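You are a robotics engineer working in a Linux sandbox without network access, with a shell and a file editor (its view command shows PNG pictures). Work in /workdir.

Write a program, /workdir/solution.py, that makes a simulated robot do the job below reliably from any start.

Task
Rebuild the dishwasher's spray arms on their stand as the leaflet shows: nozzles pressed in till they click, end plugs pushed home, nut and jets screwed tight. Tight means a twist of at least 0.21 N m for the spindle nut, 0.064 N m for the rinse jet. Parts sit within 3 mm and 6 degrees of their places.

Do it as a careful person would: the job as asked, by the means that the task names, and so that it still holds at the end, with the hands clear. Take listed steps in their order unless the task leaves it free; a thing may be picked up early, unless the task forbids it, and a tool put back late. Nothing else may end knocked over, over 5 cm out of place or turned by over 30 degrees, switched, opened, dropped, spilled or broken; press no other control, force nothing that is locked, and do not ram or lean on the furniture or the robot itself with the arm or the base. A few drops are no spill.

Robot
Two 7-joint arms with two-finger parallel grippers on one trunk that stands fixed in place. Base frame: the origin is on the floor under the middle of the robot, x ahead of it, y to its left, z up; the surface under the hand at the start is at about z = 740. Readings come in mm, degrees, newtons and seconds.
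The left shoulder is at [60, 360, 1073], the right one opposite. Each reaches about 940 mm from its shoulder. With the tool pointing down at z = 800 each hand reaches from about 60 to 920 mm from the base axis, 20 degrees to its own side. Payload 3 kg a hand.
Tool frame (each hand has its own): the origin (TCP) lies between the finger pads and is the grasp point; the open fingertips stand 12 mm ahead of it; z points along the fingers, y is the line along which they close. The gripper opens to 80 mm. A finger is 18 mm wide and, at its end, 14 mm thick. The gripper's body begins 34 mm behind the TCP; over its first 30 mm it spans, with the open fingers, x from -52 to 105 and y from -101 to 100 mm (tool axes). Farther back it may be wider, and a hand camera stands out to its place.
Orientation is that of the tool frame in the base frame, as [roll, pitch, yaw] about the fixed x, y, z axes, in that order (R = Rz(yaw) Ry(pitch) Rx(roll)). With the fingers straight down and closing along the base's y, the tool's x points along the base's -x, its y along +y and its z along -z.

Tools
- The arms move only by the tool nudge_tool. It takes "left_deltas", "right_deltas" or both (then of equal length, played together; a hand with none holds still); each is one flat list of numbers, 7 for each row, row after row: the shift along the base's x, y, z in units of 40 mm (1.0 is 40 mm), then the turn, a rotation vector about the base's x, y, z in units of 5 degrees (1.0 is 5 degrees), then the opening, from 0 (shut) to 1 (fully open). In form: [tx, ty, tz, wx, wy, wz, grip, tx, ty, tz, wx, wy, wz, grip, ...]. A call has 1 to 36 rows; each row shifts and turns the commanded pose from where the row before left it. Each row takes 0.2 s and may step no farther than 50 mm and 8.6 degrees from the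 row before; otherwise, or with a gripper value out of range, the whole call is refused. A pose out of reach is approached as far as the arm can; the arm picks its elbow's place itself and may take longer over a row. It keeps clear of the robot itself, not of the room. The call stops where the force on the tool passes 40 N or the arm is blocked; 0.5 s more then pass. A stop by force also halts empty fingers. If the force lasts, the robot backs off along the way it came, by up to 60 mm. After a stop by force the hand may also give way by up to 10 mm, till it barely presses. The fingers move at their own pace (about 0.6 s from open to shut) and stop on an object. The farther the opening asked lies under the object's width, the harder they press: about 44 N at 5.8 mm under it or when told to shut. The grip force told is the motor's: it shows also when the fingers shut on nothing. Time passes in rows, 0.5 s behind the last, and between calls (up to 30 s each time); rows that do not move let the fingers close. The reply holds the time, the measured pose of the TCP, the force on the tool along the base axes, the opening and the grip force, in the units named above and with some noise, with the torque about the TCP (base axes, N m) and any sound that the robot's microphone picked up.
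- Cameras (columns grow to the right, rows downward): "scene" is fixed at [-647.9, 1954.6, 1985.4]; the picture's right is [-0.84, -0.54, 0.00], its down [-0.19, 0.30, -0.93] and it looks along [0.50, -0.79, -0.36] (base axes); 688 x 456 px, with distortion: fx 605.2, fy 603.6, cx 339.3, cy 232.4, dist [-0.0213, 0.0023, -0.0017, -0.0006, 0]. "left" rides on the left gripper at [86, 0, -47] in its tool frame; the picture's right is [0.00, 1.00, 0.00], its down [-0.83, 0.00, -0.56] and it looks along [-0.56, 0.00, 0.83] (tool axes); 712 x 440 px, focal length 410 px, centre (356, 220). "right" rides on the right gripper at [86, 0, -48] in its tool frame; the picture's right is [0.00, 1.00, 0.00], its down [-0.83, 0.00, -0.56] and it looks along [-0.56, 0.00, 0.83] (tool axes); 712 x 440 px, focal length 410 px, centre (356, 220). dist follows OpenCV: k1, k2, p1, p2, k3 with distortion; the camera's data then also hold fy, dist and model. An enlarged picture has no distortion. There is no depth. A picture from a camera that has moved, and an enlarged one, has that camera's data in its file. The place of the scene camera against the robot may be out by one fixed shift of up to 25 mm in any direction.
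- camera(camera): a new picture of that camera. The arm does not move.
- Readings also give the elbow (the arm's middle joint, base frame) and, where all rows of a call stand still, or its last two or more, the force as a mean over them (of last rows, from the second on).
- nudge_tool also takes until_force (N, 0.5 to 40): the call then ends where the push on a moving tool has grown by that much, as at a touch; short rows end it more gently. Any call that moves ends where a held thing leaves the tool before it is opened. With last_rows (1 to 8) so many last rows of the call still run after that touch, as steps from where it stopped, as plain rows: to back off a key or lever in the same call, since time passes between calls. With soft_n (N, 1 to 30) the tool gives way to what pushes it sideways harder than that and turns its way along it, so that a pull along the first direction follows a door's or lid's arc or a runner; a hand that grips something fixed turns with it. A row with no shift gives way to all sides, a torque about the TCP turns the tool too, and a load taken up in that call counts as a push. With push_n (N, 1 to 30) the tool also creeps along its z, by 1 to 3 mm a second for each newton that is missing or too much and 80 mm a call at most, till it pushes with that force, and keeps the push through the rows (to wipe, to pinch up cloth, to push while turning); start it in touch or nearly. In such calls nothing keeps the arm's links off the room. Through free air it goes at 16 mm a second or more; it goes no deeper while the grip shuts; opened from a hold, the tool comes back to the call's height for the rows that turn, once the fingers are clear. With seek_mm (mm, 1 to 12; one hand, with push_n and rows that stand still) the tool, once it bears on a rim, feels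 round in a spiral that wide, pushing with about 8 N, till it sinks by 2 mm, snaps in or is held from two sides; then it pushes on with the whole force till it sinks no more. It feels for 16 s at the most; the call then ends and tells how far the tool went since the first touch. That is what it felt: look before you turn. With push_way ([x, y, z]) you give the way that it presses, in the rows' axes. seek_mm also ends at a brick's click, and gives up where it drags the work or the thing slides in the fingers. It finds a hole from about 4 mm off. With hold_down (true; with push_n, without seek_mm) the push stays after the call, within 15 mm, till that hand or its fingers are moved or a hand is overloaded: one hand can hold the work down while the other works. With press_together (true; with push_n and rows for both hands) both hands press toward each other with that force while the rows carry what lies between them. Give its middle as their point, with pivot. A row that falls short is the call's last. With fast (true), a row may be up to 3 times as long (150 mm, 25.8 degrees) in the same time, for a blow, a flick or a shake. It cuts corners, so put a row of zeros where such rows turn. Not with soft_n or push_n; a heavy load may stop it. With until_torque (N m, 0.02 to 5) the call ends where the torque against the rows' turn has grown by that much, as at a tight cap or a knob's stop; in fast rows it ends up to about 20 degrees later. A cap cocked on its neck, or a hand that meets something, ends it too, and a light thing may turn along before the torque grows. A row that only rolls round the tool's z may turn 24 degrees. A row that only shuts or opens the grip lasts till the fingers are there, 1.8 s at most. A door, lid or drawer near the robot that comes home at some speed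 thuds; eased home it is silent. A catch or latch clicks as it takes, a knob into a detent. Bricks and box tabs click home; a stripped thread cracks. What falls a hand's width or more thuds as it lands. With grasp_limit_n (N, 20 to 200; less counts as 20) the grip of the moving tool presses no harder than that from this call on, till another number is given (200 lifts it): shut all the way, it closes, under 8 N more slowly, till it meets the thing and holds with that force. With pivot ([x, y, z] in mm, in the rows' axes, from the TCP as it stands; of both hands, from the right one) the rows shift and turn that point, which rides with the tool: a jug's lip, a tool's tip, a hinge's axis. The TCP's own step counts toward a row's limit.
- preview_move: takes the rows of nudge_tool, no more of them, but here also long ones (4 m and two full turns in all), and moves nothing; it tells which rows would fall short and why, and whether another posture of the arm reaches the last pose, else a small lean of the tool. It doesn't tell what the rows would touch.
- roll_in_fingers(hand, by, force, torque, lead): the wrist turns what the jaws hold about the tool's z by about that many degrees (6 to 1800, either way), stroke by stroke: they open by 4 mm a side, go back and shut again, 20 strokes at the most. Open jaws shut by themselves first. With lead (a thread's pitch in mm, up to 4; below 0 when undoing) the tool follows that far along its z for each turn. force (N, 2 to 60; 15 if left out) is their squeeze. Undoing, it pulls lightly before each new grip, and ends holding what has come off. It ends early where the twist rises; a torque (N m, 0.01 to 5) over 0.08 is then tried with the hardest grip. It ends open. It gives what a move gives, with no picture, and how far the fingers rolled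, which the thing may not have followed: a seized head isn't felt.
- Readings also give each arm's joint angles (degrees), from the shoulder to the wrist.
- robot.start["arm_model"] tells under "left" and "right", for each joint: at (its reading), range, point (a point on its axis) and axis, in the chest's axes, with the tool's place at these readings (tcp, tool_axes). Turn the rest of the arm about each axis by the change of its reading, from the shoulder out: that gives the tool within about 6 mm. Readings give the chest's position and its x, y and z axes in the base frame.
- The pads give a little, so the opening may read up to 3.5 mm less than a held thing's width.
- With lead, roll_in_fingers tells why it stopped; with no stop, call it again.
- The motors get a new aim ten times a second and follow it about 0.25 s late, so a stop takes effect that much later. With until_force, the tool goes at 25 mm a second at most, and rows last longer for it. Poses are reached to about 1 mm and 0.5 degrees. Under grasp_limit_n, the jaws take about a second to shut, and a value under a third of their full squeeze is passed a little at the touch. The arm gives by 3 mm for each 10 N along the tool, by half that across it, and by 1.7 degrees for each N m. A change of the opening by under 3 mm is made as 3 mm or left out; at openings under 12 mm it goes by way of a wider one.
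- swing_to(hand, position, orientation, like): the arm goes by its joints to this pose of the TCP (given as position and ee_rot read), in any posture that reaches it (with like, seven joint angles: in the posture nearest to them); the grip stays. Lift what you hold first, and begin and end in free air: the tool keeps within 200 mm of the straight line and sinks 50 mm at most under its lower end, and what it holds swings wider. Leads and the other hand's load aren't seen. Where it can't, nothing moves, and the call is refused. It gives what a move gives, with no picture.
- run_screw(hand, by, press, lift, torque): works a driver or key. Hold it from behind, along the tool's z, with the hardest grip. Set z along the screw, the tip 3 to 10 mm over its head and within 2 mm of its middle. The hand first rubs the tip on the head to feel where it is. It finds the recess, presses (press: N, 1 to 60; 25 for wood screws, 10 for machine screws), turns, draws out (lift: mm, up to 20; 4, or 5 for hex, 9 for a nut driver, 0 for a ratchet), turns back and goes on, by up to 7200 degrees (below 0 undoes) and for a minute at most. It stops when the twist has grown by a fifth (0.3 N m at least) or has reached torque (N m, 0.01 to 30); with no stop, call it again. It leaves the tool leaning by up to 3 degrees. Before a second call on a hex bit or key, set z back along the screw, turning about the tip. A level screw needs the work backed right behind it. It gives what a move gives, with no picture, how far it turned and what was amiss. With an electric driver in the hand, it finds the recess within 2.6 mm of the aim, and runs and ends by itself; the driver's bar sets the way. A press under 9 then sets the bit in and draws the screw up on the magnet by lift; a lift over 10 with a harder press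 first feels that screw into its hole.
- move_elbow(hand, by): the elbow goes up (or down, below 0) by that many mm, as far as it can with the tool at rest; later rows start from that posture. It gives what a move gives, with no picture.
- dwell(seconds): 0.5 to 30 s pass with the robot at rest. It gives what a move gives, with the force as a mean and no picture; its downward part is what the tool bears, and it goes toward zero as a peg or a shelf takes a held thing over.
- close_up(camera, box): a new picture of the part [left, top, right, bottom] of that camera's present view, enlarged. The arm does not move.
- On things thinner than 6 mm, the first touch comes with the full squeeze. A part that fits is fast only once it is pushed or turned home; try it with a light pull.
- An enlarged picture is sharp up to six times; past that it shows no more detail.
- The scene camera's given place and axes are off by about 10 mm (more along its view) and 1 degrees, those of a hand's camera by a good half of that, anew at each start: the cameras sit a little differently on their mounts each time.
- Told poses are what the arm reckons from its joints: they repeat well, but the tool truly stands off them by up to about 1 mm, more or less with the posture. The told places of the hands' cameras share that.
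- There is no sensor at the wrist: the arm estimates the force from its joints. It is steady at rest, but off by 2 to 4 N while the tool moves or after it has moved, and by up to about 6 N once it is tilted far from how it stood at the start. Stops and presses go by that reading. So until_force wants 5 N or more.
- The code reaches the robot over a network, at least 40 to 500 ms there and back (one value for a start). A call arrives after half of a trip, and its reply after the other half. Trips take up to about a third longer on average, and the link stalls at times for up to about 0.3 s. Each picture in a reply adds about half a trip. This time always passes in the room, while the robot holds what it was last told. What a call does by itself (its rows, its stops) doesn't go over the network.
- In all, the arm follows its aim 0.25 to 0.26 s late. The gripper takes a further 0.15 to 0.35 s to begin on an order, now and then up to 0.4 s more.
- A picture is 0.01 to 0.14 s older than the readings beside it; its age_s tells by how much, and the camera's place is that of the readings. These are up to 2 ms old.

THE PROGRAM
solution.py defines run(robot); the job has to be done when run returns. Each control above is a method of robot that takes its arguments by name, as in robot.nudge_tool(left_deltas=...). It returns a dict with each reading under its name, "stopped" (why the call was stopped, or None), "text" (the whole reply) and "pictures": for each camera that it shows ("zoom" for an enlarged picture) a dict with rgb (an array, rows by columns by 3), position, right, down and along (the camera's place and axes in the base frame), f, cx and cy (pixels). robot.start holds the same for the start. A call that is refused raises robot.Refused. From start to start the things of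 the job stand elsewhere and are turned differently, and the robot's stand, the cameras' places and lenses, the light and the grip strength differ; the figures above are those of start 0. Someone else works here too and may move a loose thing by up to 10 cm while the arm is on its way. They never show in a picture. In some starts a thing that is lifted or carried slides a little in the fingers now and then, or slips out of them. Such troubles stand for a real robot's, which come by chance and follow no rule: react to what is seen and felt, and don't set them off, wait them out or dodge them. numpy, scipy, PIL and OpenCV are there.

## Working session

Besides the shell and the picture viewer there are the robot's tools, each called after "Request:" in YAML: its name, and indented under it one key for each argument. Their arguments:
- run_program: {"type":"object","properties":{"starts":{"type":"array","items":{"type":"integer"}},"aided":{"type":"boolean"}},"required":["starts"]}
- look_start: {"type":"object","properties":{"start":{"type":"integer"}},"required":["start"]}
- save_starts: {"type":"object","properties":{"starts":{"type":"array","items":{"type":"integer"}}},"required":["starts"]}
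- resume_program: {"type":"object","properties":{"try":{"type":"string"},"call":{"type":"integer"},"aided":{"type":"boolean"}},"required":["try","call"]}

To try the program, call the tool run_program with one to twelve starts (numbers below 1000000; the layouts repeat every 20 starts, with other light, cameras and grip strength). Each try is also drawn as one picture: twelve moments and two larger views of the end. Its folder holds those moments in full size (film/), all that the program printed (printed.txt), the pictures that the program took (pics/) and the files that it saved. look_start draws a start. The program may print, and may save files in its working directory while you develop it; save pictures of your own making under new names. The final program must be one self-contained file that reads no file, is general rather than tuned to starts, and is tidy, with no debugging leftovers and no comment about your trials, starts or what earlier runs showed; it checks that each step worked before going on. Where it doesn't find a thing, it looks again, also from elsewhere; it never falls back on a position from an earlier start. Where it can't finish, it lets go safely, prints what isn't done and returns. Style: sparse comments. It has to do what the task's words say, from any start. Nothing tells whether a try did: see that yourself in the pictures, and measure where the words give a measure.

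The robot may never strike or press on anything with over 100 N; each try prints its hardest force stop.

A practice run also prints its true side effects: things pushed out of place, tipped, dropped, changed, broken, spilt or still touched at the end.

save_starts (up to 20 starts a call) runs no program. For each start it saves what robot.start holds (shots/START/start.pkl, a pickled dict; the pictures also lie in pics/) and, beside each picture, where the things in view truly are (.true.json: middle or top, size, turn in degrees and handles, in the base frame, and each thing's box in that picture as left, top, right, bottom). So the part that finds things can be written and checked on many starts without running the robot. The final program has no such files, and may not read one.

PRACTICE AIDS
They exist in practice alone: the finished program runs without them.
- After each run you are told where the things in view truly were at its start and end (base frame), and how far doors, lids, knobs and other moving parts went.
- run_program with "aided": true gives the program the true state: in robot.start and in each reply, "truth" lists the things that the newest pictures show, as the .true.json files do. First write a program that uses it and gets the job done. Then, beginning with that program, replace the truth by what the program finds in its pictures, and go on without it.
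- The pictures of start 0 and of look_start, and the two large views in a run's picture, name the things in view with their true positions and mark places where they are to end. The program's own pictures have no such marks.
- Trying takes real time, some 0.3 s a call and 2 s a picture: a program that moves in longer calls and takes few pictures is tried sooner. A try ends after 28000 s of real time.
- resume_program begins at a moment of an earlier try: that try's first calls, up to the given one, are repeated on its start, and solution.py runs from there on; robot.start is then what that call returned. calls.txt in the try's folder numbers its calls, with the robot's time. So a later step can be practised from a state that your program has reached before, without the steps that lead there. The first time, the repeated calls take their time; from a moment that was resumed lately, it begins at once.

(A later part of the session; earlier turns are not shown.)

```bash
cd /workdir; wc -l src/*.py; cat src/h_job.py
```

```text
   246 src/a_geom.py
   179 src/b_parts.py
   316 src/c_fit.py
   197 src/d_arm.py
   143 src/e_site.py
   243 src/f_plan.py
   177 src/g_crew.py
   541 src/h_job.py
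  2042 total
# ---------------------------------------------------------------- taking and laying down

class Handler(Crew):
    def hover(self, tool, height):
        """A pose over a tool pose from which the camera sees its place well."""
        yaw, pitch = yaw_and_pitch(tool.R)
        camera = tool.R @ MOUNT.p
        height = max(height, 0.55 * norm(camera[:2]) - camera[2])
        return tool.shifted(EZ * height + rz(yaw) @ EX * 30 * max(0, np.sin(np.radians(pitch))))

    def vantage(self, arm, start, points, share=1.0, bodies=()):
        """The nearest pose to start from which the camera sees that share of the points."""
        terrain, inward = self.site.terrain(), unit(arm.pivots[0] - start.p)
        shifts = grid((120, 120, 20), 20, rz(yaw_and_pitch(start.R)[0])) + 20 * EZ
        poses = [start.shifted(s) for s in sorted(shifts, key=lambda s: norm(s) - 0.2 * s @ inward)]
        for pose in poses:
            if arm.would_see(pose, points, bodies) >= share and terrain.headroom(pose(arm.outline()), 15) > 10:
                if arm.solve([pose])[1][0] > 4:
                    return pose
        return start.shifted(20 * EZ)

    def feasible(self, plan, thing):
        arm, pick, place = plan.arm, plan.start @ plan.grasp, plan.goal @ plan.grasp
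        there = self.route(arm, arm.aim, self.hover(pick, 45)) + [pick]
        on = self.route(arm, pick, self.hover(place, 60), (thing, plan.grasp.inv())) + [place]
        on += arm.glide(self.hover(place, 60), Pose(place.p + 130 * EZ, stance(yaw_and_pitch(place.R)[0])))
        for path, tool, pose in ((there, pick, plan.start), (there + on, place, plan.goal)):
            step = 1 + len(path) // 30
            if not arm.can([p for k, p in enumerate(path) if k % step == 0 or p in (pick, place)]):
                self.planner.shun(arm, pose(thing.shape.middle), tool.R, np.inf)
                return False
        return True

    def plan(self, thing, seats):
        for _ in range(12):
            plan = self.planner.plan(thing, seats)
            log('plan', thing.name, plan.arm.side, round(plan.cost, 1), 'final' if plan.seat else 'RELAY', thing.pose.p, np.round(yaw_and_pitch((plan.start @ plan.grasp).R)), plan.goal.p, np.round(yaw_and_pitch((plan.goal @ plan.grasp).R)), plan.grasp.p, plan.width, plan.gap)
            self.park(self.arms[plan.arm is self.arms[0]])
            if self.feasible(plan, thing):
                return plan
        raise Trouble(f'the {thing.name} is out of reach')

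    def find_under(self, arm, thing):
        """Measures a thing from just above it. Gives whether it is where it was; if not, it is searched for."""
        wide = arm.look()
        if thing.host:
            bearer, there = self.stand, self.sight_mounted(thing, wide)
        else:
            self.sight_near(wide, thing.middle, but=thing)
            bearer, there = thing, self.sight(thing, [wide], 8)
            if there and thing.shape.radius < 50:
                self.sight(thing, [arm.look(around(thing.middle, thing.shape.radius))], 2)
        if not there:
            bearer.lose()
            self.search(bearer, [wide])
        return there

    def approach(self, thing, seats):
        """Brings a hand over the thing, and looks till the plan suits what is there."""
        plan = self.plan(thing, seats)
        for _ in range(5):
            arm, before, over = plan.arm, thing.pose, self.hover(plan.start @ plan.grasp, 45)
            arm.opening = min(plan.width + 30, 80)
            if thing.shape.radius < 50 and not thing.host:
                over = self.vantage(arm, over, thing.pose(thing.kind.core), 0.8, self.site.bodies(but=thing))
            self.travel(arm, over)
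            if self.find_under(arm, thing) and angle(before.R[2], thing.pose.R[2]) < 5:
                plan.start = thing.pose @ before.inv() @ plan.start
                tool, terrain = plan.start @ plan.grasp, self.site.terrain()
                for plan.gap in (plan.gap, GAP, TIGHT):
                    if self.planner.crowding(terrain, tool.p[None], tool.R[None], np.array([plan.width]), [plan.gap])[0] < np.inf:
                        return plan
            plan = self.plan(thing, seats)
        raise Trouble(f'found no free grasp on the {thing.name}')

    def grip(self, thing, plan):
        arm, tool = plan.arm, plan.start @ plan.grasp
        arm.opening = plan.width + 2 * plan.gap
        self.travel(arm, tool.shifted(EZ * 24), margin=3)
        arm.close_in(tool.shifted(EZ * 24), 0.6)
        blocked = arm.press(tool.p - arm.pose.p, 9, 4)
        if not blocked:
            arm.move(tool, within=0.5)
            arm.set_jaws(0)
        log('grip', thing.name, arm.width, plan.width, tool.gap(arm.pose))
        if blocked or not -3.8 - 3 * (not plan.seat) < arm.width - plan.width < 1.4:
            self.planner.shun(arm, plan.start(thing.shape.middle), tool.R, 1.0)
            raise Trouble(f'the fingers did not close on the {thing.name}')
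        held, planned = arm.pose.inv() @ plan.start, plan.grasp.inv()
        arm.load, thing.held = (thing, Pose((held.p[0], planned.p[1], held.p[2]), planned.R)), True
        arm.came_from = tool

    def check_load(self, arm):
        """Measures where the part sits in the fingers: it may have slid down, and a long one may have tipped."""
        (thing, held), shape = arm.load, arm.load[0].shape
        arm.check_hold()
        view = arm.look(around((arm.pose @ held)(shape.middle), shape.radius + 3))
        view.blockers.pop()
        bodies, tool, long = self.site.bodies(), view.tool, shape.radius > 50
        # The distance from the camera is hard to see, so a part is only shifted across the line of sight.
        sight, across = unit((tool @ held)(shape.middle) - view.camera.p), tool.R[:, 1]
        axes = np.column_stack([np.cross(across, sight), across, sight])

        def measure(guess, doubt):
            pose, merit = fit([view], shape, guess, (0.4, 0.4, 0.3 * long, 0, long, 0), 1.5, bodies, axes)
            log('   hyp', held.gap(tool.inv() @ pose), round(merit, 2))
            return merit - doubt, pose

        def slid(tilt):
            guess = tool @ Pose(EZ * PAD, ry(tilt)) @ held.shifted(-EZ * PAD)
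            return home_in([view], shape, guess.shifted(-8 * EZ), (6 * long, 0, 9), 1.5, 0, bodies, rz(yaw_and_pitch(tool.R)[0]))

        found = [measure(tool @ held, 0)]
        if found[0][0] < 0.6:
            found += [measure(slid(tilt), 0.12) for tilt in (range(-10, 11, 2) if long else [0])]
        merit, seen = max(found, key=lambda f: f[0])
        log('load', view.n, thing.name, held.gap(view.tool.inv() @ seen), round(merit, 2), arm.width)
        DRAW.append((view.n, thing.name, seen.p, seen.R))
        if merit > SURE:
            arm.load = thing, tool.inv() @ seen

    def let_go(self, arm, pose):
        thing = arm.load[0]
        arm.set_jaws(arm.width + 7)
        thing.held, arm.load = False, None
        thing.place(pose)
        arm.back_off(EZ * 25)

    def lay(self, arm, tool, lands):
        self.travel(arm, self.hover(tool, 30))
        arm.move(tool.shifted(EZ * 10))
        arm.press(EZ * -18, 5, 1.2)
        log('laid', tool.gap(arm.pose), arm.force)
        arm.move(arm.pose.shifted(EZ * 0.5))
        self.let_go(arm, lands)

    def rise(self, arm):
        if arm.pose.p[2] < 940:
            arm.back_off(EZ * (940 - arm.pose.p[2]))
        arm.unwind()

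    def recover(self, arm):
        """After trouble: brings the hand up, and lays a held part back where it came from."""
        if arm.parked and not arm.load:
            return
        arm.ease()
        if arm.load and arm.load[0].host:
            self.let_go(arm, arm.pose @ arm.load[1])
        elif arm.load and arm.width < 6:
            thing, arm.load = arm.load[0], None
            thing.place(arm.pose)
            thing.lose()
        elif not arm.load and arm.opening == 0:
            arm.set_jaws(arm.width + 8)
        self.rise(arm)
        if arm.load:
            self.lay(arm, arm.came_from, arm.load[0].pose)
            self.rise(arm)

    def topple(self, thing):
        """Tips a spray arm that lies on its side back onto its underside, with the shut fingertips against its hub."""
        arm, hub = self.nearest_arm(thing.middle), thing.shape.hulls[1]

        def stroke(tool_yaw):
            way = unit(-thing.pose.R[:, 2] * (1, 1, 0))
            face = thing.pose(EZ * hub[:, 2].max())
            tip = vec(*face[:2], thing.pose(hub)[:, 2].max() - 8)
            start = Pose(tip + 12 * EZ - way * 15, stance(heading(way) + tool_yaw))
            return start, start.shifted(way * 27)

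        terrain = self.site.terrain(but=thing)
        free = [yaw for yaw in (0, 180) if arm.solve(stroke(yaw))[1].min() > 4
                and min(terrain.headroom(pose(np.vstack([HAND, finger_points(0)])), 2) for pose in stroke(yaw)) > 1]
        if not free:
            raise Trouble(f'found no way to turn the {thing.name} over')
        arm.opening = 40.0
        self.travel(arm, self.hover(stroke(free[0])[0], 60))
        if self.sight(thing, [arm.look()], 8):
            start, end = stroke(free[0])
            arm.opening = 0.0
            arm.move(start.shifted(EZ * 20), within=0.7)
            if not arm.press(EZ * -20, 7, 3):
                arm.press(end.p - start.p, 12, 3)
            arm.back_off(EZ * 60)
        thing.lose()


# ---------------------------------------------------------------- the job

HOME = 2.2


class Job(Handler):
    def __init__(self, robot):
        super().__init__(robot)
        stand = self.stand
        self.wash, rinse = (next(t for t in self.site.things if t.shape is s) for s in (WASH_ARM, RINSE_ARM))
        wash = self.wash
        self.steps = [[Seat('bush', stand, (0, 0, 30), 77)], [Seat('wash', stand, (0, 0, 34), 73)],
                      *[[Seat(colour, wash, (x, 0, 18), 7) for x in xs] for colour, xs in WASH_HOLES.items()],
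                      [Seat('plug', wash, (k * 159, 0, 9), 16, ry(-90 * k)) for k in (-1, 1)],
                      [Seat('coupling', wash, (0, 0, 18), 55)], [Seat('rinse', wash, (0, 0, 38), 35, rz(90))],
                      [Seat('ring', stand, (0, 0, 88), 19)], [Seat('nut', stand, (0, 0, 96), 11)],
                      [Seat('jet', rinse, (x, 0, 12), 6) for x in RINSE_HOLES]]

    def find_stand(self, views=()):
        self.stand.lose()
        self.search(self.stand, views)

    def arrive(self, arm, tool):
        """Comes down to a pose by the stand once that is seen from above. Gives whether it was still there."""
        self.travel(arm, aloft(tool, arm.outline()))
        view = arm.look()
        if self.sight(self.stand, [view], 5) is False:
            self.find_stand([view])
            return False
        self.travel(arm, tool)
        return True

    def aim_at(self, arm, seat):
        """Measures the seat from where the hand is. Gives whether it is there."""
        wide = arm.look()
        on_stand = self.sight(self.stand, [wide], 5)
        if seat.host is not self.stand:
            on_stand = self.sight(seat.host, [wide], 5) or (seat.on_spindle and on_stand)
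        if not on_stand:
            return False
        close, bearer = arm.look(around(seat.mouth, 14)), self.stand if seat.on_spindle else seat.host
        pose, merit = fit([close], bearer.shape, bearer.pose, (1, 1, 0.1, 0, 0, 0), 1.2, self.site.bodies(but=bearer))
        log('mouth', close.n, bearer.name, bearer.pose.gap(pose), round(merit, 2))
        DRAW.append((close.n, bearer.name, pose.p, pose.R))
        if merit > 0.35:
            bearer.place(pose)
        return merit > 0.35

    def drive(self, arm, seat):
        """Moves the held part home from just before its hole or shaft. Gives whether it got there."""
        shape, way = seat.kind.shape, seat.way

        def short():
            return seat.short(arm.pose @ arm.load[1])

        def advance(to, force, step):
            # The arm gives more along the tool than across it, so a firm push with a slanting tool has to lean.
            share = arm.pose.R[:, 2] @ way
            lean = 0.3 * share * (arm.pose.R[:, 2] - share * way) * (force > 10)
            touched = arm.press((way + lean) * (short() - to), force, step)
            log('advance', to, force, touched, round(short(), 1), arm.force, arm.clicked)
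            arm.check_hold()
            return touched

        # The fingertips may meet the host before the part is home.
        spare = self.site.terrain().headroom(arm.pose.shifted(way * short())(finger_points(arm.width)), 0)
        arm.clicked = False
        for attempt in range(4):
            if shape is NOZZLE:
                advance(1, 8, 1.2)
                advance(-9, 24, 1.5)
                if arm.clicked or short() < 4.5:
                    return True
            elif shape is PLUG:
                advance(1, 6, 1.2)
                if short() < 5:
                    advance(-8, 11, 1.0)
                if short() < 2.5:
                    return short() > -6
            elif shape in THREADS:
                touched = advance(-3, 6, 1.0)
                if shape is NUT or short() < 4.6:
                    return touched or short() > -1.5
            else:
                if short() < seat.lead - 5 or not advance(seat.lead - 6, 7, 1.2):
                    if short() < 16 or not advance(14, 7, 3):
                        advance(-5, 7, 1.5)
                if short() < 1.8 - min(spare, 0):
                    return short() > -4
            arm.ease()
            if attempt and shape in (COUPLING, RINSE_ARM) and short() < 12:
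                part = arm.pose @ arm.load[1]
                arm.move(Pose(part.p + 2 * EZ, rz(3.0 * attempt * (-1) ** attempt) @ part.R) @ arm.load[1].inv())
            arm.feel(way)
        return False

    def insert(self, thing, plan):
        arm, seat = plan.arm, plan.seat
        turned = seat.pose.inv() @ plan.goal

        def tool(before):
            return (seat.pose @ turned @ arm.load[1].inv()).shifted(-seat.way * before)

        for _ in range(3):
            if not self.arrive(arm, self.vantage(arm, self.hover(tool(seat.lead + 6), 22), around(seat.mouth, 10))):
                continue
            self.check_load(arm)
            if not self.aim_at(arm, seat):
                self.find_stand()
                continue
            terrain = self.site.terrain()
            for pose in (tool(seat.short(station)) for station in seat.stations()):
                room = min(terrain.headroom(pose(finger_points(arm.width)), 0) + 2, terrain.headroom(pose(HAND), 1))
                if room < 0 or arm.solve([pose])[1][0] < 0:
                    raise Trouble(f'the grasp on the {thing.name} leaves no room at its place')
            self.travel(arm, tool(seat.lead + 3).shifted(EZ * 12), margin=4)
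            arm.move(tool(seat.lead + 3), step=6, within=0.35)
            log('over', tool(seat.lead + 3).gap(arm.pose), arm.force)
            if self.drive(arm, seat):
                thing.attach(seat.host)
                seat.part = thing
                return self.leave(arm, seat)
            arm.look()
            arm.back_off(-seat.way * (seat.lead + 5 - seat.short(arm.pose @ arm.load[1])))
        raise Trouble(f'the {thing.name} did not go on')

    def leave(self, arm, seat):
        """Lets go of a part in its seat and checks it. A threaded one is screwed tight first if the grasp allows it."""
        thing, held = arm.load
        grasp, fast = held.inv(), arm.clicked or thing.shape not in (NOZZLE, *THREADS)
        if thing.shape in THREADS and norm(grasp.p[:2]) < 2 and grasp.R[2, 2] < -0.995:
            fast = self.screw(arm, seat)
        else:
            arm.ease()
            self.let_go(arm, arm.pose @ held)
        seat.done = self.confirm(arm, seat) < HOME and fast
        truth(thing.name.split()[-1], 'stand', 'wash arm')

    def screw(self, arm, seat):
        """Gives whether the part got tight at its seat."""
        thing, held = arm.load
        pitch, torque, least = THREADS[thing.shape]
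        thing.place(arm.pose @ held)
        thing.held, arm.load = False, None
        short, twist = seat.short(thing.pose), 0.0
        for _ in range(7):
            twist = arm.twist(min(1800, 360 * (max(short, 0) / pitch + 0.8)), torque, pitch)
            before, short = short, self.inspect(arm, seat)
            log('rolled', twist, before, short); truth(thing.name.split()[-1], 'stand', 'rinse arm', 'wash arm')
            if short is None or twist >= least or short > max(HOME, before - 0.7):
                break
            if before < 1 and short < 1:
                torque = least
        if twist and short and short > HOME:
            arm.twist(-400, 2 * torque, -pitch)
            arm.set_jaws(arm.width + 7)
        arm.back_off(EZ * 25)
        return twist >= least

    def inspect(self, arm, seat):
        """Measures a part at its seat from where the hand is. Gives how far it is short of home, or None if it isn't seen."""
        thing, shape = seat.part, seat.part.shape
        view = arm.look()
        self.sight(seat.host, [view], 2)
        bodies, way = self.site.bodies(but=thing), seat.way
        home = Pose(seat.pose.p, swing(thing.pose.R[:, 2], seat.pose.R[:, 2]) @ thing.pose.R)
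        if shape.radius < 50:
            view = arm.look(around(home(shape.middle) - way * seat.short(thing.pose) / 2, shape.radius + 6))
        yaws, spin = range(0, 60, 6) if shape is JET else [0], 3 * (thing.kind.order < 24)

        def guess(start, heights):
            offsets = np.outer(heights, -way if start is home else start.R[:, 2])
            score = slide([view], shape, start, offsets, yaws, 0.8, bodies)
            k, j = np.unravel_index(score.argmax(), score.shape)
            return score.max(), Pose(start.p + offsets[j], rz(yaws[k]) @ start.R)

        pose, merit = fit([view], shape, guess(home, np.arange(-1.5, min(seat.lead, 20) + 2, 0.5))[1], (0.6, 0.6, 0.6, 1, 1, spin), 1.5, bodies)
        leaning = False
        if thing.kind.stem and merit < 0.62:
            starts = [home.turned(turn(rz(a) @ EX * lean), home.p - EZ) for lean in (7, 14, 21) for a in range(0, 360, 30)]
            for _, start in sorted((guess(s, np.arange(2, 7.1, 0.5)) for s in starts), key=lambda g: -g[0])[:4]:
                seen, better = fit([view], shape, start, (0.4, 0.4, 0.6, 3, 3, spin), 1.5, bodies)
                log('   lean', home.gap(seen), round(better, 2))
                if better > merit + 0.08 * (not leaning):
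                    pose, merit, leaning = seen, better, True
        colour = tint([view], thing.kind, pose, bodies)
        log('inspect', view.n, thing.name, home.gap(pose), round(seat.short(pose), 1), round(merit, 2), round(colour, 2))
        DRAW.append((view.n, thing.name, pose.p, pose.R))
        if merit * min(1.0, colour / 0.3) < SURE:
            return None
        short = seat.short(pose)
        thing.place(pose if leaning else Pose(home.p - way * max(short, 0) * (short > 1), rz(home.gap(pose)[5]) @ home.R))
        return max(short, HOME) if leaning else short

    def confirm(self, arm, seat):
        """Like inspect, but from more sides if need be. A part that isn't there is given up as lost."""
        for yaw in (0, 70, -70, None):
            short = self.inspect(arm, seat)
            if short is not None:
                return short
            if yaw is not None:
                self.look_at(arm, seat, yaw)
        thing, seat.part, seat.done = seat.part, None, False
        thing.lose()
        raise Trouble(f'the {thing.name} is not in its place')

    def look_at(self, arm, seat, yaw=0):
        arm.opening = 80.0
        view = self.gaze(arm, seat.pose.p, yaw, 10, 200)
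        if not self.sight(self.stand, [view], 5):
            self.find_stand([view])
            self.gaze(arm, seat.pose.p, yaw, 10, 200)

    def poke(self, seat):
        """Presses a half-way nozzle home with the shut fingertips."""
        arm = self.nearest_arm(seat.pose.p)
        arm.opening, arm.clicked = 30.0, False
        if not self.arrive(arm, self.hover(self.planner.poke(arm, seat.pose.p + 21 * EZ), 40)):
            return
        self.confirm(arm, seat)
        if seat.lean > 4:
            return
        tool = self.planner.poke(arm, seat.pose.p + 21 * EZ)
        arm.opening = 0.0
        self.travel(arm, tool.shifted(EZ * 15))
        arm.move(tool, within=0.7)
        firm = False
        for force in (22, 31):
            if not arm.clicked:
                firm = arm.press(EZ * -22, force, 1.5)
                log('poke', arm.pose.p - seat.pose.p, arm.force, arm.clicked)
        arm.back_off(EZ * 30)
        arm.set_jaws(40)
        short = self.confirm(arm, seat)
        seat.done = short < HOME and (arm.clicked or firm and short < 0.7)
        if not seat.done:
            raise Trouble(f'the {seat.part.name} did not click')

    def regrip(self, seat):
        """Takes hold of a part that is in its seat but not yet home, sets it upright and brings it there."""
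        plan = self.approach(seat.part, [seat])
        arm = plan.arm
        self.grip(seat.part, plan)
        if seat.lean > 2:
            part = arm.pose @ arm.load[1]
            upright = Pose(seat.pose.p + EZ * seat.short(part), swing(part.R[:, 2], EZ) @ part.R)
            arm.fly(straight(arm.aim, upright @ arm.load[1].inv(), 1, 3))
        if not self.drive(arm, seat):
            raise Trouble(f'the {seat.part.name} did not go home')
        self.leave(arm, seat)

    def centre_wash_arm(self):
        """The wash arm has play on its bush, and the coupling needs its socket right round the spindle."""
        wash, seat = self.wash, self.steps[1][0]
        for _ in range(4):
            arm = self.nearest_arm(wash.middle)
            arm.opening = 80.0
            view = self.gaze(arm, seat.mouth, 0, 30, 160)
            if not (self.sight(self.stand, [view], 5) and self.sight(wash, [view], 5)):
                self.find_stand([view])
                continue
            close = arm.look(around(seat.mouth - 25 * EZ, 20))
            for thing in (self.stand, wash):
                pose, merit = fit([close], thing.shape, thing.pose, (1, 1, 0, 0, 0, 0), 1.2, self.site.bodies(but=thing))
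                DRAW.append((close.n, thing.name, pose.p, pose.R))
                thing.place(pose)
            shift, spin = (seat.pose.p - wash.pose.p) * (1, 1, 0), wrap(seat.pose.yaw - wash.pose.yaw, 180)
            log('centre', shift, spin); truth('stand', 'wash arm')
            if norm(shift) < 0.8:
                return
            plan = self.approach(wash, [seat])
            arm, goal = plan.arm, Pose(wash.pose.p + shift, rz(spin) @ wash.pose.R) @ wash.pose.inv()
            self.grip(wash, plan)
            arm.move(goal @ plan.start @ plan.grasp, step=1, within=0.3)
            self.let_go(arm, goal @ wash.pose)

    def fit_one(self, seats):
        loose = [t for t in self.site.all(seats[0].kind) if not t.host]
        # Lying parts go first, as the hand needs the most room for them; one that gave trouble waits its turn.
        thing = min(loose, key=lambda t: (t.snags, 2 if t.lost else round(abs(t.pose.R[2, 2]))))
        thing.snags += 1
        if thing.lost:
            self.search(thing)
        if thing.shape in (WASH_ARM, RINSE_ARM) and abs(thing.pose.R[2, 2]) < 0.5:
            return self.topple(thing)
        if thing.shape is COUPLING:
            self.centre_wash_arm()
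        plan = self.approach(thing, seats)
        self.grip(thing, plan)
        thing.snags = 0
        plan.arm.fly(straight(plan.arm.aim, plan.arm.aim.shifted(EZ * 12), 4), settle=0)
        if plan.seat:
            self.insert(thing, plan)
        else:
            self.lay(plan.arm, plan.goal @ plan.arm.load[1].inv(), plan.lands)

    def do_step(self, seats):
        troubles, shaken = 0, False
        for _ in range(12 * len(seats)):
            try:
                for arm in self.arms * shaken:
                    self.recover(arm)
                shaken, begun = False, [seat for seat in seats if seat.part and not seat.done]
                if begun:
                    (self.poke if begun[0].kind.shape is NOZZLE and begun[0].lean <= 4 else self.regrip)(begun[0])
                elif all(seat.done for seat in seats):
                    return
                else:
                    self.fit_one([seat for seat in seats if not seat.part])
                dump(self, 'step')
            except (Trouble, self.robot.Refused) as trouble:
                log('TROUBLE', trouble)
                troubles, shaken = troubles + 1, True
                if troubles > 4 + len(seats):
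                    raise
        raise Trouble(f'could not fit the {seats[0].kind.name}')

    def check_plugs(self):
        """The plugs are a sliding fit, and the later work may have shaken them out a little."""
        seats = next(seats for seats in self.steps if seats[0].kind.shape is PLUG)
        for seat in seats:
            arm = self.nearest_arm(seat.pose.p)
            self.look_at(arm, seat, wrap(heading(seat.way) + 90 - arm.bearing(seat.pose.p), 180))
            try:
                seat.done = self.confirm(arm, seat) < HOME
            except Trouble:
                seat.done = False
        self.do_step(seats)

    def work(self):
        self.survey()
        for seats in self.steps:
            self.do_step(seats)
        self.check_plugs()

    def withdraw(self):
        for arm in self.arms:
            try:
                self.recover(arm)
                self.park(arm)
            except (Trouble, self.robot.Refused) as trouble:
                print(f'The {arm.side} hand could not be cleared: {trouble}')


def run(robot):
    job = Job(robot)
    try:
        job.work()
    except (Trouble, robot.Refused) as trouble:
        print(f'Stopped: {trouble}.')
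    finally:
        job.withdraw()
    undone = [seat.kind.name for seats in job.steps for seat in seats if not seat.done]
    print('Not done: ' + ', '.join(undone) if undone else 'The spray arms are rebuilt.')
```

```bash
cd /workdir; cat src/a_geom.py src/b_parts.py
```

```text
"""Rebuilds the dishwasher's spray arms on their stand with two arms and their hand cameras."""
import itertools
import re

import cv2
import numpy as np
from scipy.optimize import least_squares
from scipy.spatial.transform import Rotation

EX, EY, EZ = np.eye(3)
DOWN = np.diag([-1.0, 1.0, -1.0])


# ---------------------------------------------------------------- geometry

def vec(*v):
    return np.array(v, float)


def norm(v):
    return float(np.linalg.norm(v))


def unit(v):
    v = np.asarray(v, float)
    return v / np.maximum(np.linalg.norm(v, axis=-1, keepdims=True), 1e-9)


def turn(w):
    return Rotation.from_rotvec(np.asarray(w, float), degrees=True).as_matrix()


def turn_of(R):
    return Rotation.from_matrix(R).as_rotvec(degrees=True)


def rx(a):
    return turn(EX * a)


def ry(a):
    return turn(EY * a)


def rz(a):
    return turn(EZ * a)


def wrap(a, period=360.0):
    return (a + period / 2) % period - period / 2


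def heading(v):
    return float(np.degrees(np.arctan2(v[1], v[0])))


def angle(a, b):
    return float(np.degrees(np.arccos(np.clip(unit(a) @ unit(b), -1, 1))))


def swing(a, b):
    """The smallest rotation that takes direction a to b."""
    axis = np.cross(a, b)
    if norm(axis) < 1e-9:
        axis = np.cross(a, EX if abs(unit(a)[0]) < 0.9 else EY)
    return turn(unit(axis) * angle(a, b))


class Pose:
    def __init__(self, p=(0, 0, 0), R=None):
        self.p = np.array(p, float)
        self.R = np.eye(3) if R is None else np.array(R, float)

    def __matmul__(self, other):
        return Pose(self(other.p), self.R @ other.R)

    def __call__(self, points):
        return np.asarray(points, float) @ self.R.T + self.p

    def inv(self):
        return Pose(-self.R.T @ self.p, self.R.T)

    def shifted(self, d):
        return Pose(self.p + d, self.R)

    def nudged(self, x):
        return Pose(self.p + x[:3], turn(x[3:]) @ self.R)

    def turned(self, R, about):
        return Pose(about + R @ (self.p - about), R @ self.R)

    def spun(self, yaw, own_point):
        return self.turned(rz(yaw), self(own_point))

    def toward(self, other, share):
        return self.nudged(share * self.gap(other))

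    def gap(self, other):
        return np.r_[other.p - self.p, turn_of(other.R @ self.R.T)]

    @property
    def yaw(self):
        return heading(self.R[:, 0])


class Shape:
    """A rigid body as convex solids (they hide things) and the edges that a picture shows."""

    def __init__(self):
        self.solids, self.lines, self.rings, self.cones = [], [], [], []
        self.hulls = []

    def _solid(self, normals, offsets, hull):
        self.solids.append((np.array(normals, float), np.array(offsets, float)))
        self.hulls.append(np.array(hull, float))
        self.cloud = np.vstack(self.hulls)
        self.middle = (self.cloud.min(0) + self.cloud.max(0)) / 2
        self.radius = np.linalg.norm(self.cloud - self.middle, axis=1).max()

    def line(self, a, b, n1=EZ, n2=EZ, fillet=0.0):
        self.lines.append((vec(*a), vec(*b), vec(*n1), vec(*n2), fillet))
        return self

    def loop(self, points):
        for a, b in zip(points, points[1:] + points[:1]):
            self.line(a, b)
        return self

    def ring(self, radius, z, at=(0, 0)):
        self.rings.append((vec(*at, z), radius))
        return self

    def box(self, size, z, at=(0, 0), fillet=0.0, edges='tsb'):
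        """A block standing on height z; edges picks its top, side and bottom edges."""
        half = vec(*size) / 2
        mid = vec(*at, z + half[2])
        normals = np.r_[np.eye(3), -np.eye(3)]
        core, hull = half - fillet, []
        for k, i, j in ((0, 1, 2), (1, 0, 2), (2, 0, 1)):
            for si, sj in itertools.product((-1, 1), repeat=2):
                n1, n2, along = si * np.eye(3)[i], sj * np.eye(3)[j], np.eye(3)[k]
                c = mid + n1 * core[i] + n2 * core[j]
                hull += list(c + (n1 + n2) * fillet + np.outer(np.linspace(-1, 1, 2 + int(half[k] / 4)), along * half))
                if ('s' if k == 2 else 't' if sj > 0 else 'b') in edges:
                    self.line(c - along * core, c + along * core, n1, n2, fillet)
        self._solid(normals, np.r_[half, half] + normals @ mid - 0.35 * fillet, hull)
        return self

    def lathe(self, profile, faint=()):
        """A convex round body from (radius, z) pairs, bottom to top; faint rims are not looked for."""
        a = np.arange(24) * np.pi / 12
        around = np.c_[np.cos(a), np.sin(a), 0 * a]
        normals, offsets = [-EZ, EZ], [-profile[0][1], profile[-1][1]]
        for (r0, z0), (r1, z1) in zip(profile, profile[1:]):
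            n = unit(around * (z1 - z0) + EZ * (r0 - r1))
            normals += list(n)
            offsets += list(np.sum(n * (around * r0 * 0.985 + EZ * z0), 1))
            self.cones.append((r0, z0, r1, z1))
        self._solid(normals, offsets, np.vstack([around[::2] * r + EZ * z for r, z in profile]))
        for k, (r, z) in enumerate(profile):
            if k not in faint:
                self.ring(r, z)
        return self

    def hexagon(self, flats, z0, z1):
        sides = np.array([rz(60 * k) @ EX for k in range(6)])
        tips = [rz(30) @ n * flats / np.sqrt(3) for n in sides]
        self._solid(np.r_[sides, [-EZ, EZ]], [flats / 2] * 6 + [-z0, z1],
                    [t + EZ * z for t in tips for z in (z0, z1)])
        for z in (z0, z1):
            self.loop([t + EZ * z for t in tips])
        for t in tips:
            self.line(t + EZ * z0, t + EZ * z1)
        return self

    def heights(self, pose, xy):
        """The top of the placed shape over each (x, y); minus infinity beside it."""
        top = np.full(len(xy), -np.inf)
        for normals, offsets in self.solids:
            n = normals @ pose.R.T
            rise = np.where(np.abs(n[:, 2]) < 1e-6, 1e-6, n[:, 2])
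            z = (offsets + n @ pose.p - xy @ n[:, :2].T) / rise
            upper, lower = z[:, rise > 0].min(1), z[:, rise < 0].max(1)
            top = np.where(upper > lower, np.maximum(top, upper), top)
        return top

    def hides(self, eye, points, margin=0.08):
        hidden = np.zeros(len(points), bool)
        for normals, offsets in self.solids:
            out = normals @ eye - offsets + margin
            rate = (points - eye) @ normals.T
            t = -out / np.where(np.abs(rate) < 1e-9, 1e-9, rate)
            enter = np.where(rate < 0, t, 0).max(1)
            leave = np.where(rate >= 0, t, 1).min(1)
            hidden |= np.maximum(enter, 0) < np.minimum(leave, 1)
        return hidden

    def edges(self, eye, step, wanted=None):
        """Points and tangents of the edges that can be seen from eye, in the shape's frame."""
        points, tangents = [], []

        def straight(a, b):
            n = max(1, int(min(norm(b - a) / step, 400)))
            points.append(a + np.outer((np.arange(n) + 1) / (n + 1), b - a))
            tangents.append(np.tile(unit(b - a), (n, 1)))

        for a, b, n1, n2, fillet in self.lines:
            out = n1 * 0
            if fillet:
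                f1, f2 = n1 @ (eye - a), n2 @ (eye - a)
                out = fillet * unit(n1 + n2 if f1 * f2 > 0 else n1 * abs(f2) + n2 * abs(f1))
            straight(a + out, b + out)
        for centre, r in self.rings:
            n = int(np.clip(6.28 * r / step, 10, 90))
            a = np.arange(n) * 2 * np.pi / n
            points.append(centre + r * np.c_[np.cos(a), np.sin(a), 0 * a])
            tangents.append(np.c_[-np.sin(a), np.cos(a), 0 * a])
        for r0, z0, r1, z1 in self.cones:
            c = (r0 + (r1 - r0) * (eye[2] - z0) / (z1 - z0)) / max(norm(eye[:2]), 1e-6)
            if abs(c) < 0.95 and z1 - z0 > 0.8 * step:
                for side in (-1, 1):
                    a = np.arctan2(eye[1], eye[0]) + side * np.arccos(c)
                    way = vec(np.cos(a), np.sin(a), 0)
                    straight(way * r0 + EZ * z0, way * r1 + EZ * z1)
        points, tangents = np.vstack(points), np.vstack(tangents)
        seen = wanted(points) if wanted else np.ones(len(points), bool)
        seen[seen] = ~self.hides(eye, points[seen])
        return points[seen], tangents[seen]


class Group:
    """A shape with others fixed on it, to be looked for as one."""

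    def __init__(self, body, riders):
        self.members = [(body, Pose())] + riders
        self.cloud, self.middle, self.radius = body.cloud, body.middle, body.radius

    def edges(self, eye, step, wanted):
        points, tangents = [], []
        for shape, pose in self.members:
            p, t = shape.edges(pose.inv()(eye), step, lambda q: wanted(pose(q)))
            points.append(pose(p))
            tangents.append(t @ pose.R.T)
        points, tangents = np.vstack(points), np.vstack(tangents)
        seen = ~np.any([shape.hides(pose.inv()(eye), pose.inv()(points)) for shape, pose in self.members], 0)
        return points[seen], tangents[seen]
# ---------------------------------------------------------------- the things (mm)

TABLE = 740.0
BOARD_TOP = 20.0
PLATE_TOP = 10.0
BOSS_TOP = 30.0
SPINDLE_TOP = 107.0
WASH_HOLES = {'blue': (-82, -48, 48, 82), 'red': (-116, 116)}
WASH_END = 145.0
RINSE_HOLES = (-92, 92)
MOUNT = Pose((85.8, 0, -47.5), ry(-34.23) @ rz(90))


def rectangle(x, y, z):
    return [(x / 2, y / 2, z), (-x / 2, y / 2, z), (-x / 2, -y / 2, z), (x / 2, -y / 2, z)]


def stand_shape():
    s = Shape().box((260, 110, PLATE_TOP), 0, fillet=1.5, edges='t')
    s.lathe([(19.75, PLATE_TOP), (19.75, BOSS_TOP - 1), (19.2, BOSS_TOP - 0.4)], faint=[2])
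    s.lathe([(4.9, BOSS_TOP), (4.9, SPINDLE_TOP - 0.9), (4.2, SPINDLE_TOP - 0.2)], faint=[0, 1])
    for x in (-100, 100):
        s.box((9.8, 51.8, 23.5), PLATE_TOP, (x, 0), 0.6, 's')
        for k in (-1, 1):
            s.box((9.8, 4.6, 11.5), 33.5, (x, k * 23.6), 0.6, 't')
            s.line((x + k * 4.3, -17, 32.9), (x + k * 4.3, 17, 32.9), k * EX, EZ, 0.6)
    return s


def wash_shape():
    s = Shape().box((2 * WASH_END, 36, 18), 0).box((36, 36, 10), 18, edges='ts').loop(rectangle(20.6, 20.6, 28))
    for x in WASH_HOLES['blue'] + WASH_HOLES['red']:
        s.ring(4.5, 18, (x, 0))
    for x in (-WASH_END, WASH_END):
        s.loop([(x, 15, 15), (x, -15, 15), (x, -15, 3), (x, 15, 3)])
    return s


def rinse_shape():
    s = Shape().box((220, 18, 12), 0).box((31.8, 31.8, 16), 0).ring(5.7, 16)
    for x in RINSE_HOLES:
        s.ring(4, 12, (x, 0))
    return s


def coupling_shape():
    s = Shape().box((19.7, 19.7, 10), 0, fillet=1, edges='sb').box((32, 32, 10), 10, fillet=1, edges='tb')
    return s.box((19.7, 19.7, 10), 20, fillet=1, edges='ts').ring(5.6, 0).ring(5.6, 30)


def leaflet_shape():
    """A tent card; its printed face looks along -x."""
    s = Shape()
    face = [vec(-96.5, -210, 0), vec(-96.5, 210, 0), vec(0, 210, 265), vec(0, -210, 265)]
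    slopes = unit([(-265, 0, 96.5), (265, 0, 96.5)])
    rim = [a + (b - a) * t for a, b in zip(face, face[1:] + face[:1]) for t in np.linspace(0, 1, 20)]
    s._solid(np.r_[slopes, [EY, -EY, -EZ]], [slopes[0, 2] * 265] * 2 + [210, 210, 0], rim)
    return s.loop(face).line(face[0], face[1]).line(face[0], face[1])


def finger_shape(width):
    s = Shape()
    for k in (-1, 1):
        y = k * width / 2
        s.box((17.5, 14, 17.5), -5.5, (0, y + k * 7), edges='')
        s.box((20, 17, 28.5), -34, (0, y + k * 16.5), edges='')
        s.line((8.75, y + k * 9, -3), (8.75, y + k * 9, 8))
        s.line((8.75, y + k * 13.8, -2), (8.75, y + k * 13.8, 8))
        s.line((8.75, y + k * 1.5, -5.5), (8.75, y + k * 7, -5.5))
        s.line((5.25, y + k * 1.5, 8.5), (5.25, y + k * 11, 8.5), EX, EZ, 3.5)
    return s


def skin(size, at, step):
    """Points on a block's faces."""
    points = np.stack(np.meshgrid(*[np.linspace(-s / 2, s / 2, 2 + int(s / step)) for s in size]), -1).reshape(-1, 3)
    return points[(np.abs(points) > vec(*size) / 2 - 0.01).any(1)] + at


def finger_points(width):
    rim = [(0, 12), (3, 12), (5.5, 12), (7.9, 11), (9, 8.5), (9, 5), (9, 1), (9, -5), (9.5, -12), (10, -20), (10.5, -28)]
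    return np.array([(i * x, j * (width / 2 + y), z) for x, z in rim for i in (-1, 1) for j in (-1, 1)
                     for y in np.linspace(0, min(26, 18.5 - 0.375 * z), 5)])


def hand_points():
    wrist = [rz(a) @ vec(r, 0, z) for a in range(0, 360, 12) for r, z in
             ((48, -104), (60, -115), (70, -125), (70, -145), (70, -170), (70, -210), (70, -290))]
    return np.vstack([skin((37, 202, 26), (0, 0, -47), 7), skin((50, 204, 36), (0, 0, -86), 13),
                      skin((22, 32, 36), (-41, 0, -63), 7), skin((20, 26, 36), (86, 0, -65), 7),
                      skin((12, 26, 24), (102, 0, -69), 7), skin((30, 12, 22), (64, 0, -80), 7),
                      skin((26, 12, 14), (36, 0, -85), 7), wrist])


STAND, BOARD, LEAFLET, HAND = stand_shape(), Shape().box((310, 220, 20), 0), leaflet_shape(), hand_points()
LEAFLET_FOOT = Shape().box((40, 420, 0.1), 0, (-76.5, 0), edges='').line((-96.5, -210, 0), (-96.5, 210, 0))
WASH_ARM, RINSE_ARM, COUPLING = wash_shape(), rinse_shape(), coupling_shape()
BUSH = Shape().lathe([(16, 0), (16, 3.9)]).lathe([(9.6, 3.9), (9.6, 16.5), (8.1, 18)]).ring(5.5, 0).ring(5.5, 18)
RING = Shape().lathe([(14, 0.2), (14, 7.6)]).ring(5.6, 0).ring(5.6, 7.8)
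NUT = Shape().lathe([(11, 0), (11, 4)], faint=[1]).lathe([(15.7, 4), (15.7, 15.7)]).ring(5.3, 0).ring(5.3, 15.7)
NOZZLE = Shape().lathe([(2.8, -7), (4.2, -5.5), (4.2, 0)], faint=[1, 2]).lathe([(8.5, 0), (8.5, 11.1), (6, 14)]).ring(2.2, 14.2)
JET = Shape().lathe([(2.8, -6), (3.7, -5), (3.7, 0)], faint=[1, 2]).hexagon(14.7, 0, 11).lathe([(5, 11), (3, 16)])
PLUG = Shape().box((18, 36, 14), 0, fillet=1.6).box((11.4, 29.4, 17.2), 12.8, fillet=1.2, edges='ts')

# The pitch of each thread, the twist that it is tightened with, and the least that will do.
THREADS = {NUT: (1.5, 0.27, 0.225), JET: (1.0, 0.11, 0.08)}

# Colours as log red/green, log blue/green and log brightness: their means, then their spreads.
WOOD = vec(0.275, -0.495, 4.85)
COLOURS = {name: (vec(*c[:3]), vec(*c[3:])) for name, c in dict(
    board=(0.0, -0.11, 5.0, 0.08, 0.1, 0.6), slate=(-0.08, -0.02, 4.4, 0.08, 0.09, 0.7),
    steel=(0.08, -0.14, 4.8, 0.13, 0.16, 0.9), white=(0.05, -0.15, 5.35, 0.12, 0.16, 0.45),
    paper=(0.08, -0.2, 5.1, 0.12, 0.14, 0.5), black=(0.05, -0.11, 3.9, 0.14, 0.16, 0.55),
    yellow=(0.3, -1.2, 4.5, 0.16, 0.35, 0.7), brass=(0.3, -1.05, 4.1, 0.15, 0.25, 0.55),
    green=(-0.54, -0.5, 4.1, 0.28, 0.25, 0.9), blue=(-0.4, 0.45, 4.4, 0.28, 0.28, 0.9),
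    red=(1.1, -0.22, 4.2, 0.42, 0.25, 0.9)).items()}


class Grip:
    """Where the pads may take a part: the closing axis, the width, and the patch (middle, half sizes) between them."""

    def __init__(self, axis, width, middle, half, cost=0.0):
        self.frame = Pose(middle, {'x': rz(90), 'y': np.eye(3), 'z': rx(90)}[axis] if isinstance(axis, str) else axis)
        self.width, self.half, self.cost = width, half, cost


def slanting_grip(shape, slant):
    """A grip over the corners of a lying part: good enough to get it out of a tight place."""
    across = (shape.cloud - shape.middle) @ rx(slant)[:, 1]
    return Grip(rx(slant), round(np.ptp(across)), shape.middle + rx(slant)[:, 1] * (across.min() + across.max()) / 2, (2.5, 2.5), 3.0)


class Kind:
    """A sort of thing. It looks alike in `order` turns about its z, and rests as in `rests` (the usual ways first)."""

    def __init__(self, name, shape, colour, order, rests=(np.eye(3),), grips=(), stem=0.0, lays=()):
        self.name, self.shape, self.colour, self.order, self.grips, self.stem = name, shape, colour, order, grips, stem
        self.rests = [self.resting(R) for R in rests]
        self.lays = [(self.resting(a), self.resting(b)) for a, b in [(rests[0], rests[0]), *lays]]
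        if stem:
            self.rests.insert(0, Pose())
        self.turns = [rz(360 * k / order) for k in range(order)]
        body = max(shape.hulls, key=lambda h: np.ptp(h, axis=0).prod())
        self.core = np.vstack([body.mean(0) + s * (body - body.mean(0)) for s in (0.5, 0.75)])

    def resting(self, R):
        return Pose((0, 0, -(self.shape.cloud @ R[2]).min()), R)

    def rockings(self, pose):
        """The pose, and the ways of resting that differ from it by a slight tilt."""
        ups = [rest.R[2] @ spin for rest in self.rests for spin in self.turns[:2] if self.order < 3]
        tilted = [self.resting(pose.R @ swing(up, pose.R[2])) for up in ups if 5 < angle(up, pose.R[2]) < 20]
        return [pose] + [t.shifted(pose.p - self.resting(pose.R).p) for t in tilted]


UPRIGHT, ON_SIDE, UPSIDE_DOWN = np.eye(3), ry(90), rx(180)
NOZZLE_GRIPS = [Grip('y', 17, (0, 0, 5.5), (0, 5.5)), Grip('z', 21.2, (0, 0, 3.6), (2.5, 2.5))]
NOZZLE_GRIPS += [slanting_grip(NOZZLE, slant) for slant in (22.5, 45, 67.5)]
KINDS = dict(
    stand=Kind('stand', STAND, 'slate', 2),
    board=Kind('board', BOARD, 'board', 2),
    leaflet=Kind('leaflet', LEAFLET, 'paper', 1),
    bush=Kind('bearing bush', BUSH, 'white', 24, [UPRIGHT, ry(117), UPSIDE_DOWN],
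              [Grip('y', 19.2, (0, 0, 10.2), (0, 6.3)), Grip('y', 32, (0, 0, 2), (0, 2))], lays=[(ry(117), ry(117))]),
    wash=Kind('wash arm', WASH_ARM, 'steel', 2, [UPRIGHT, rx(90)],
              [Grip('y', 36, (x, 0, 9), (9, 8)) for x in (0, 33)] + [Grip('z', 18, (30, 0, 9), (9, 16))]),
    blue=Kind('blue nozzle', NOZZLE, 'blue', 24, [ON_SIDE, UPSIDE_DOWN], NOZZLE_GRIPS, stem=7),
    red=Kind('red nozzle', NOZZLE, 'red', 24, [ON_SIDE, UPSIDE_DOWN], NOZZLE_GRIPS, stem=7),
    plug=Kind('end plug', PLUG, 'green', 2, [UPRIGHT, ON_SIDE, ry(103), rx(90)],
              [Grip('y', 36, (0, 0, 7), (7.5, 5.5)), Grip('x', 18, (0, 0, 7), (16, 5.5))], lays=[(ry(60), ON_SIDE)]),
    coupling=Kind('square coupling', COUPLING, 'black', 4, [UPRIGHT, ON_SIDE, ry(59)],
                  [Grip('y', 19.7, (0, 0, 25), (9, 4.5)), Grip('y', 32, (0, 0, 15), (15, 4.5))]),
    rinse=Kind('rinse arm', RINSE_ARM, 'steel', 2, [UPRIGHT, rx(90), UPSIDE_DOWN],
               [Grip('y', 31.8, (0, 0, 8), (14, 7.5)), Grip('z', 16, (0, 0, 8), (14, 14))]),
    ring=Kind('thrust ring', RING, 'yellow', 24, [UPRIGHT, ON_SIDE], [Grip('y', 28, (0, 0, 4), (0, 3.8))]),
    nut=Kind('spindle nut', NUT, 'steel', 24, [UPRIGHT, ON_SIDE, UPSIDE_DOWN],
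             [Grip('y', 31.4, (0, 0, 10), (0, 5.7))], lays=[(ON_SIDE, ON_SIDE)]),
    jet=Kind('rinse jet', JET, 'brass', 6, [ON_SIDE],
             [Grip('x', 14.7, (0, 0, 5.5), (4, 5.5)), Grip('y', 17, (0, 0, 5.5), (0, 5.5))], stem=6))
```

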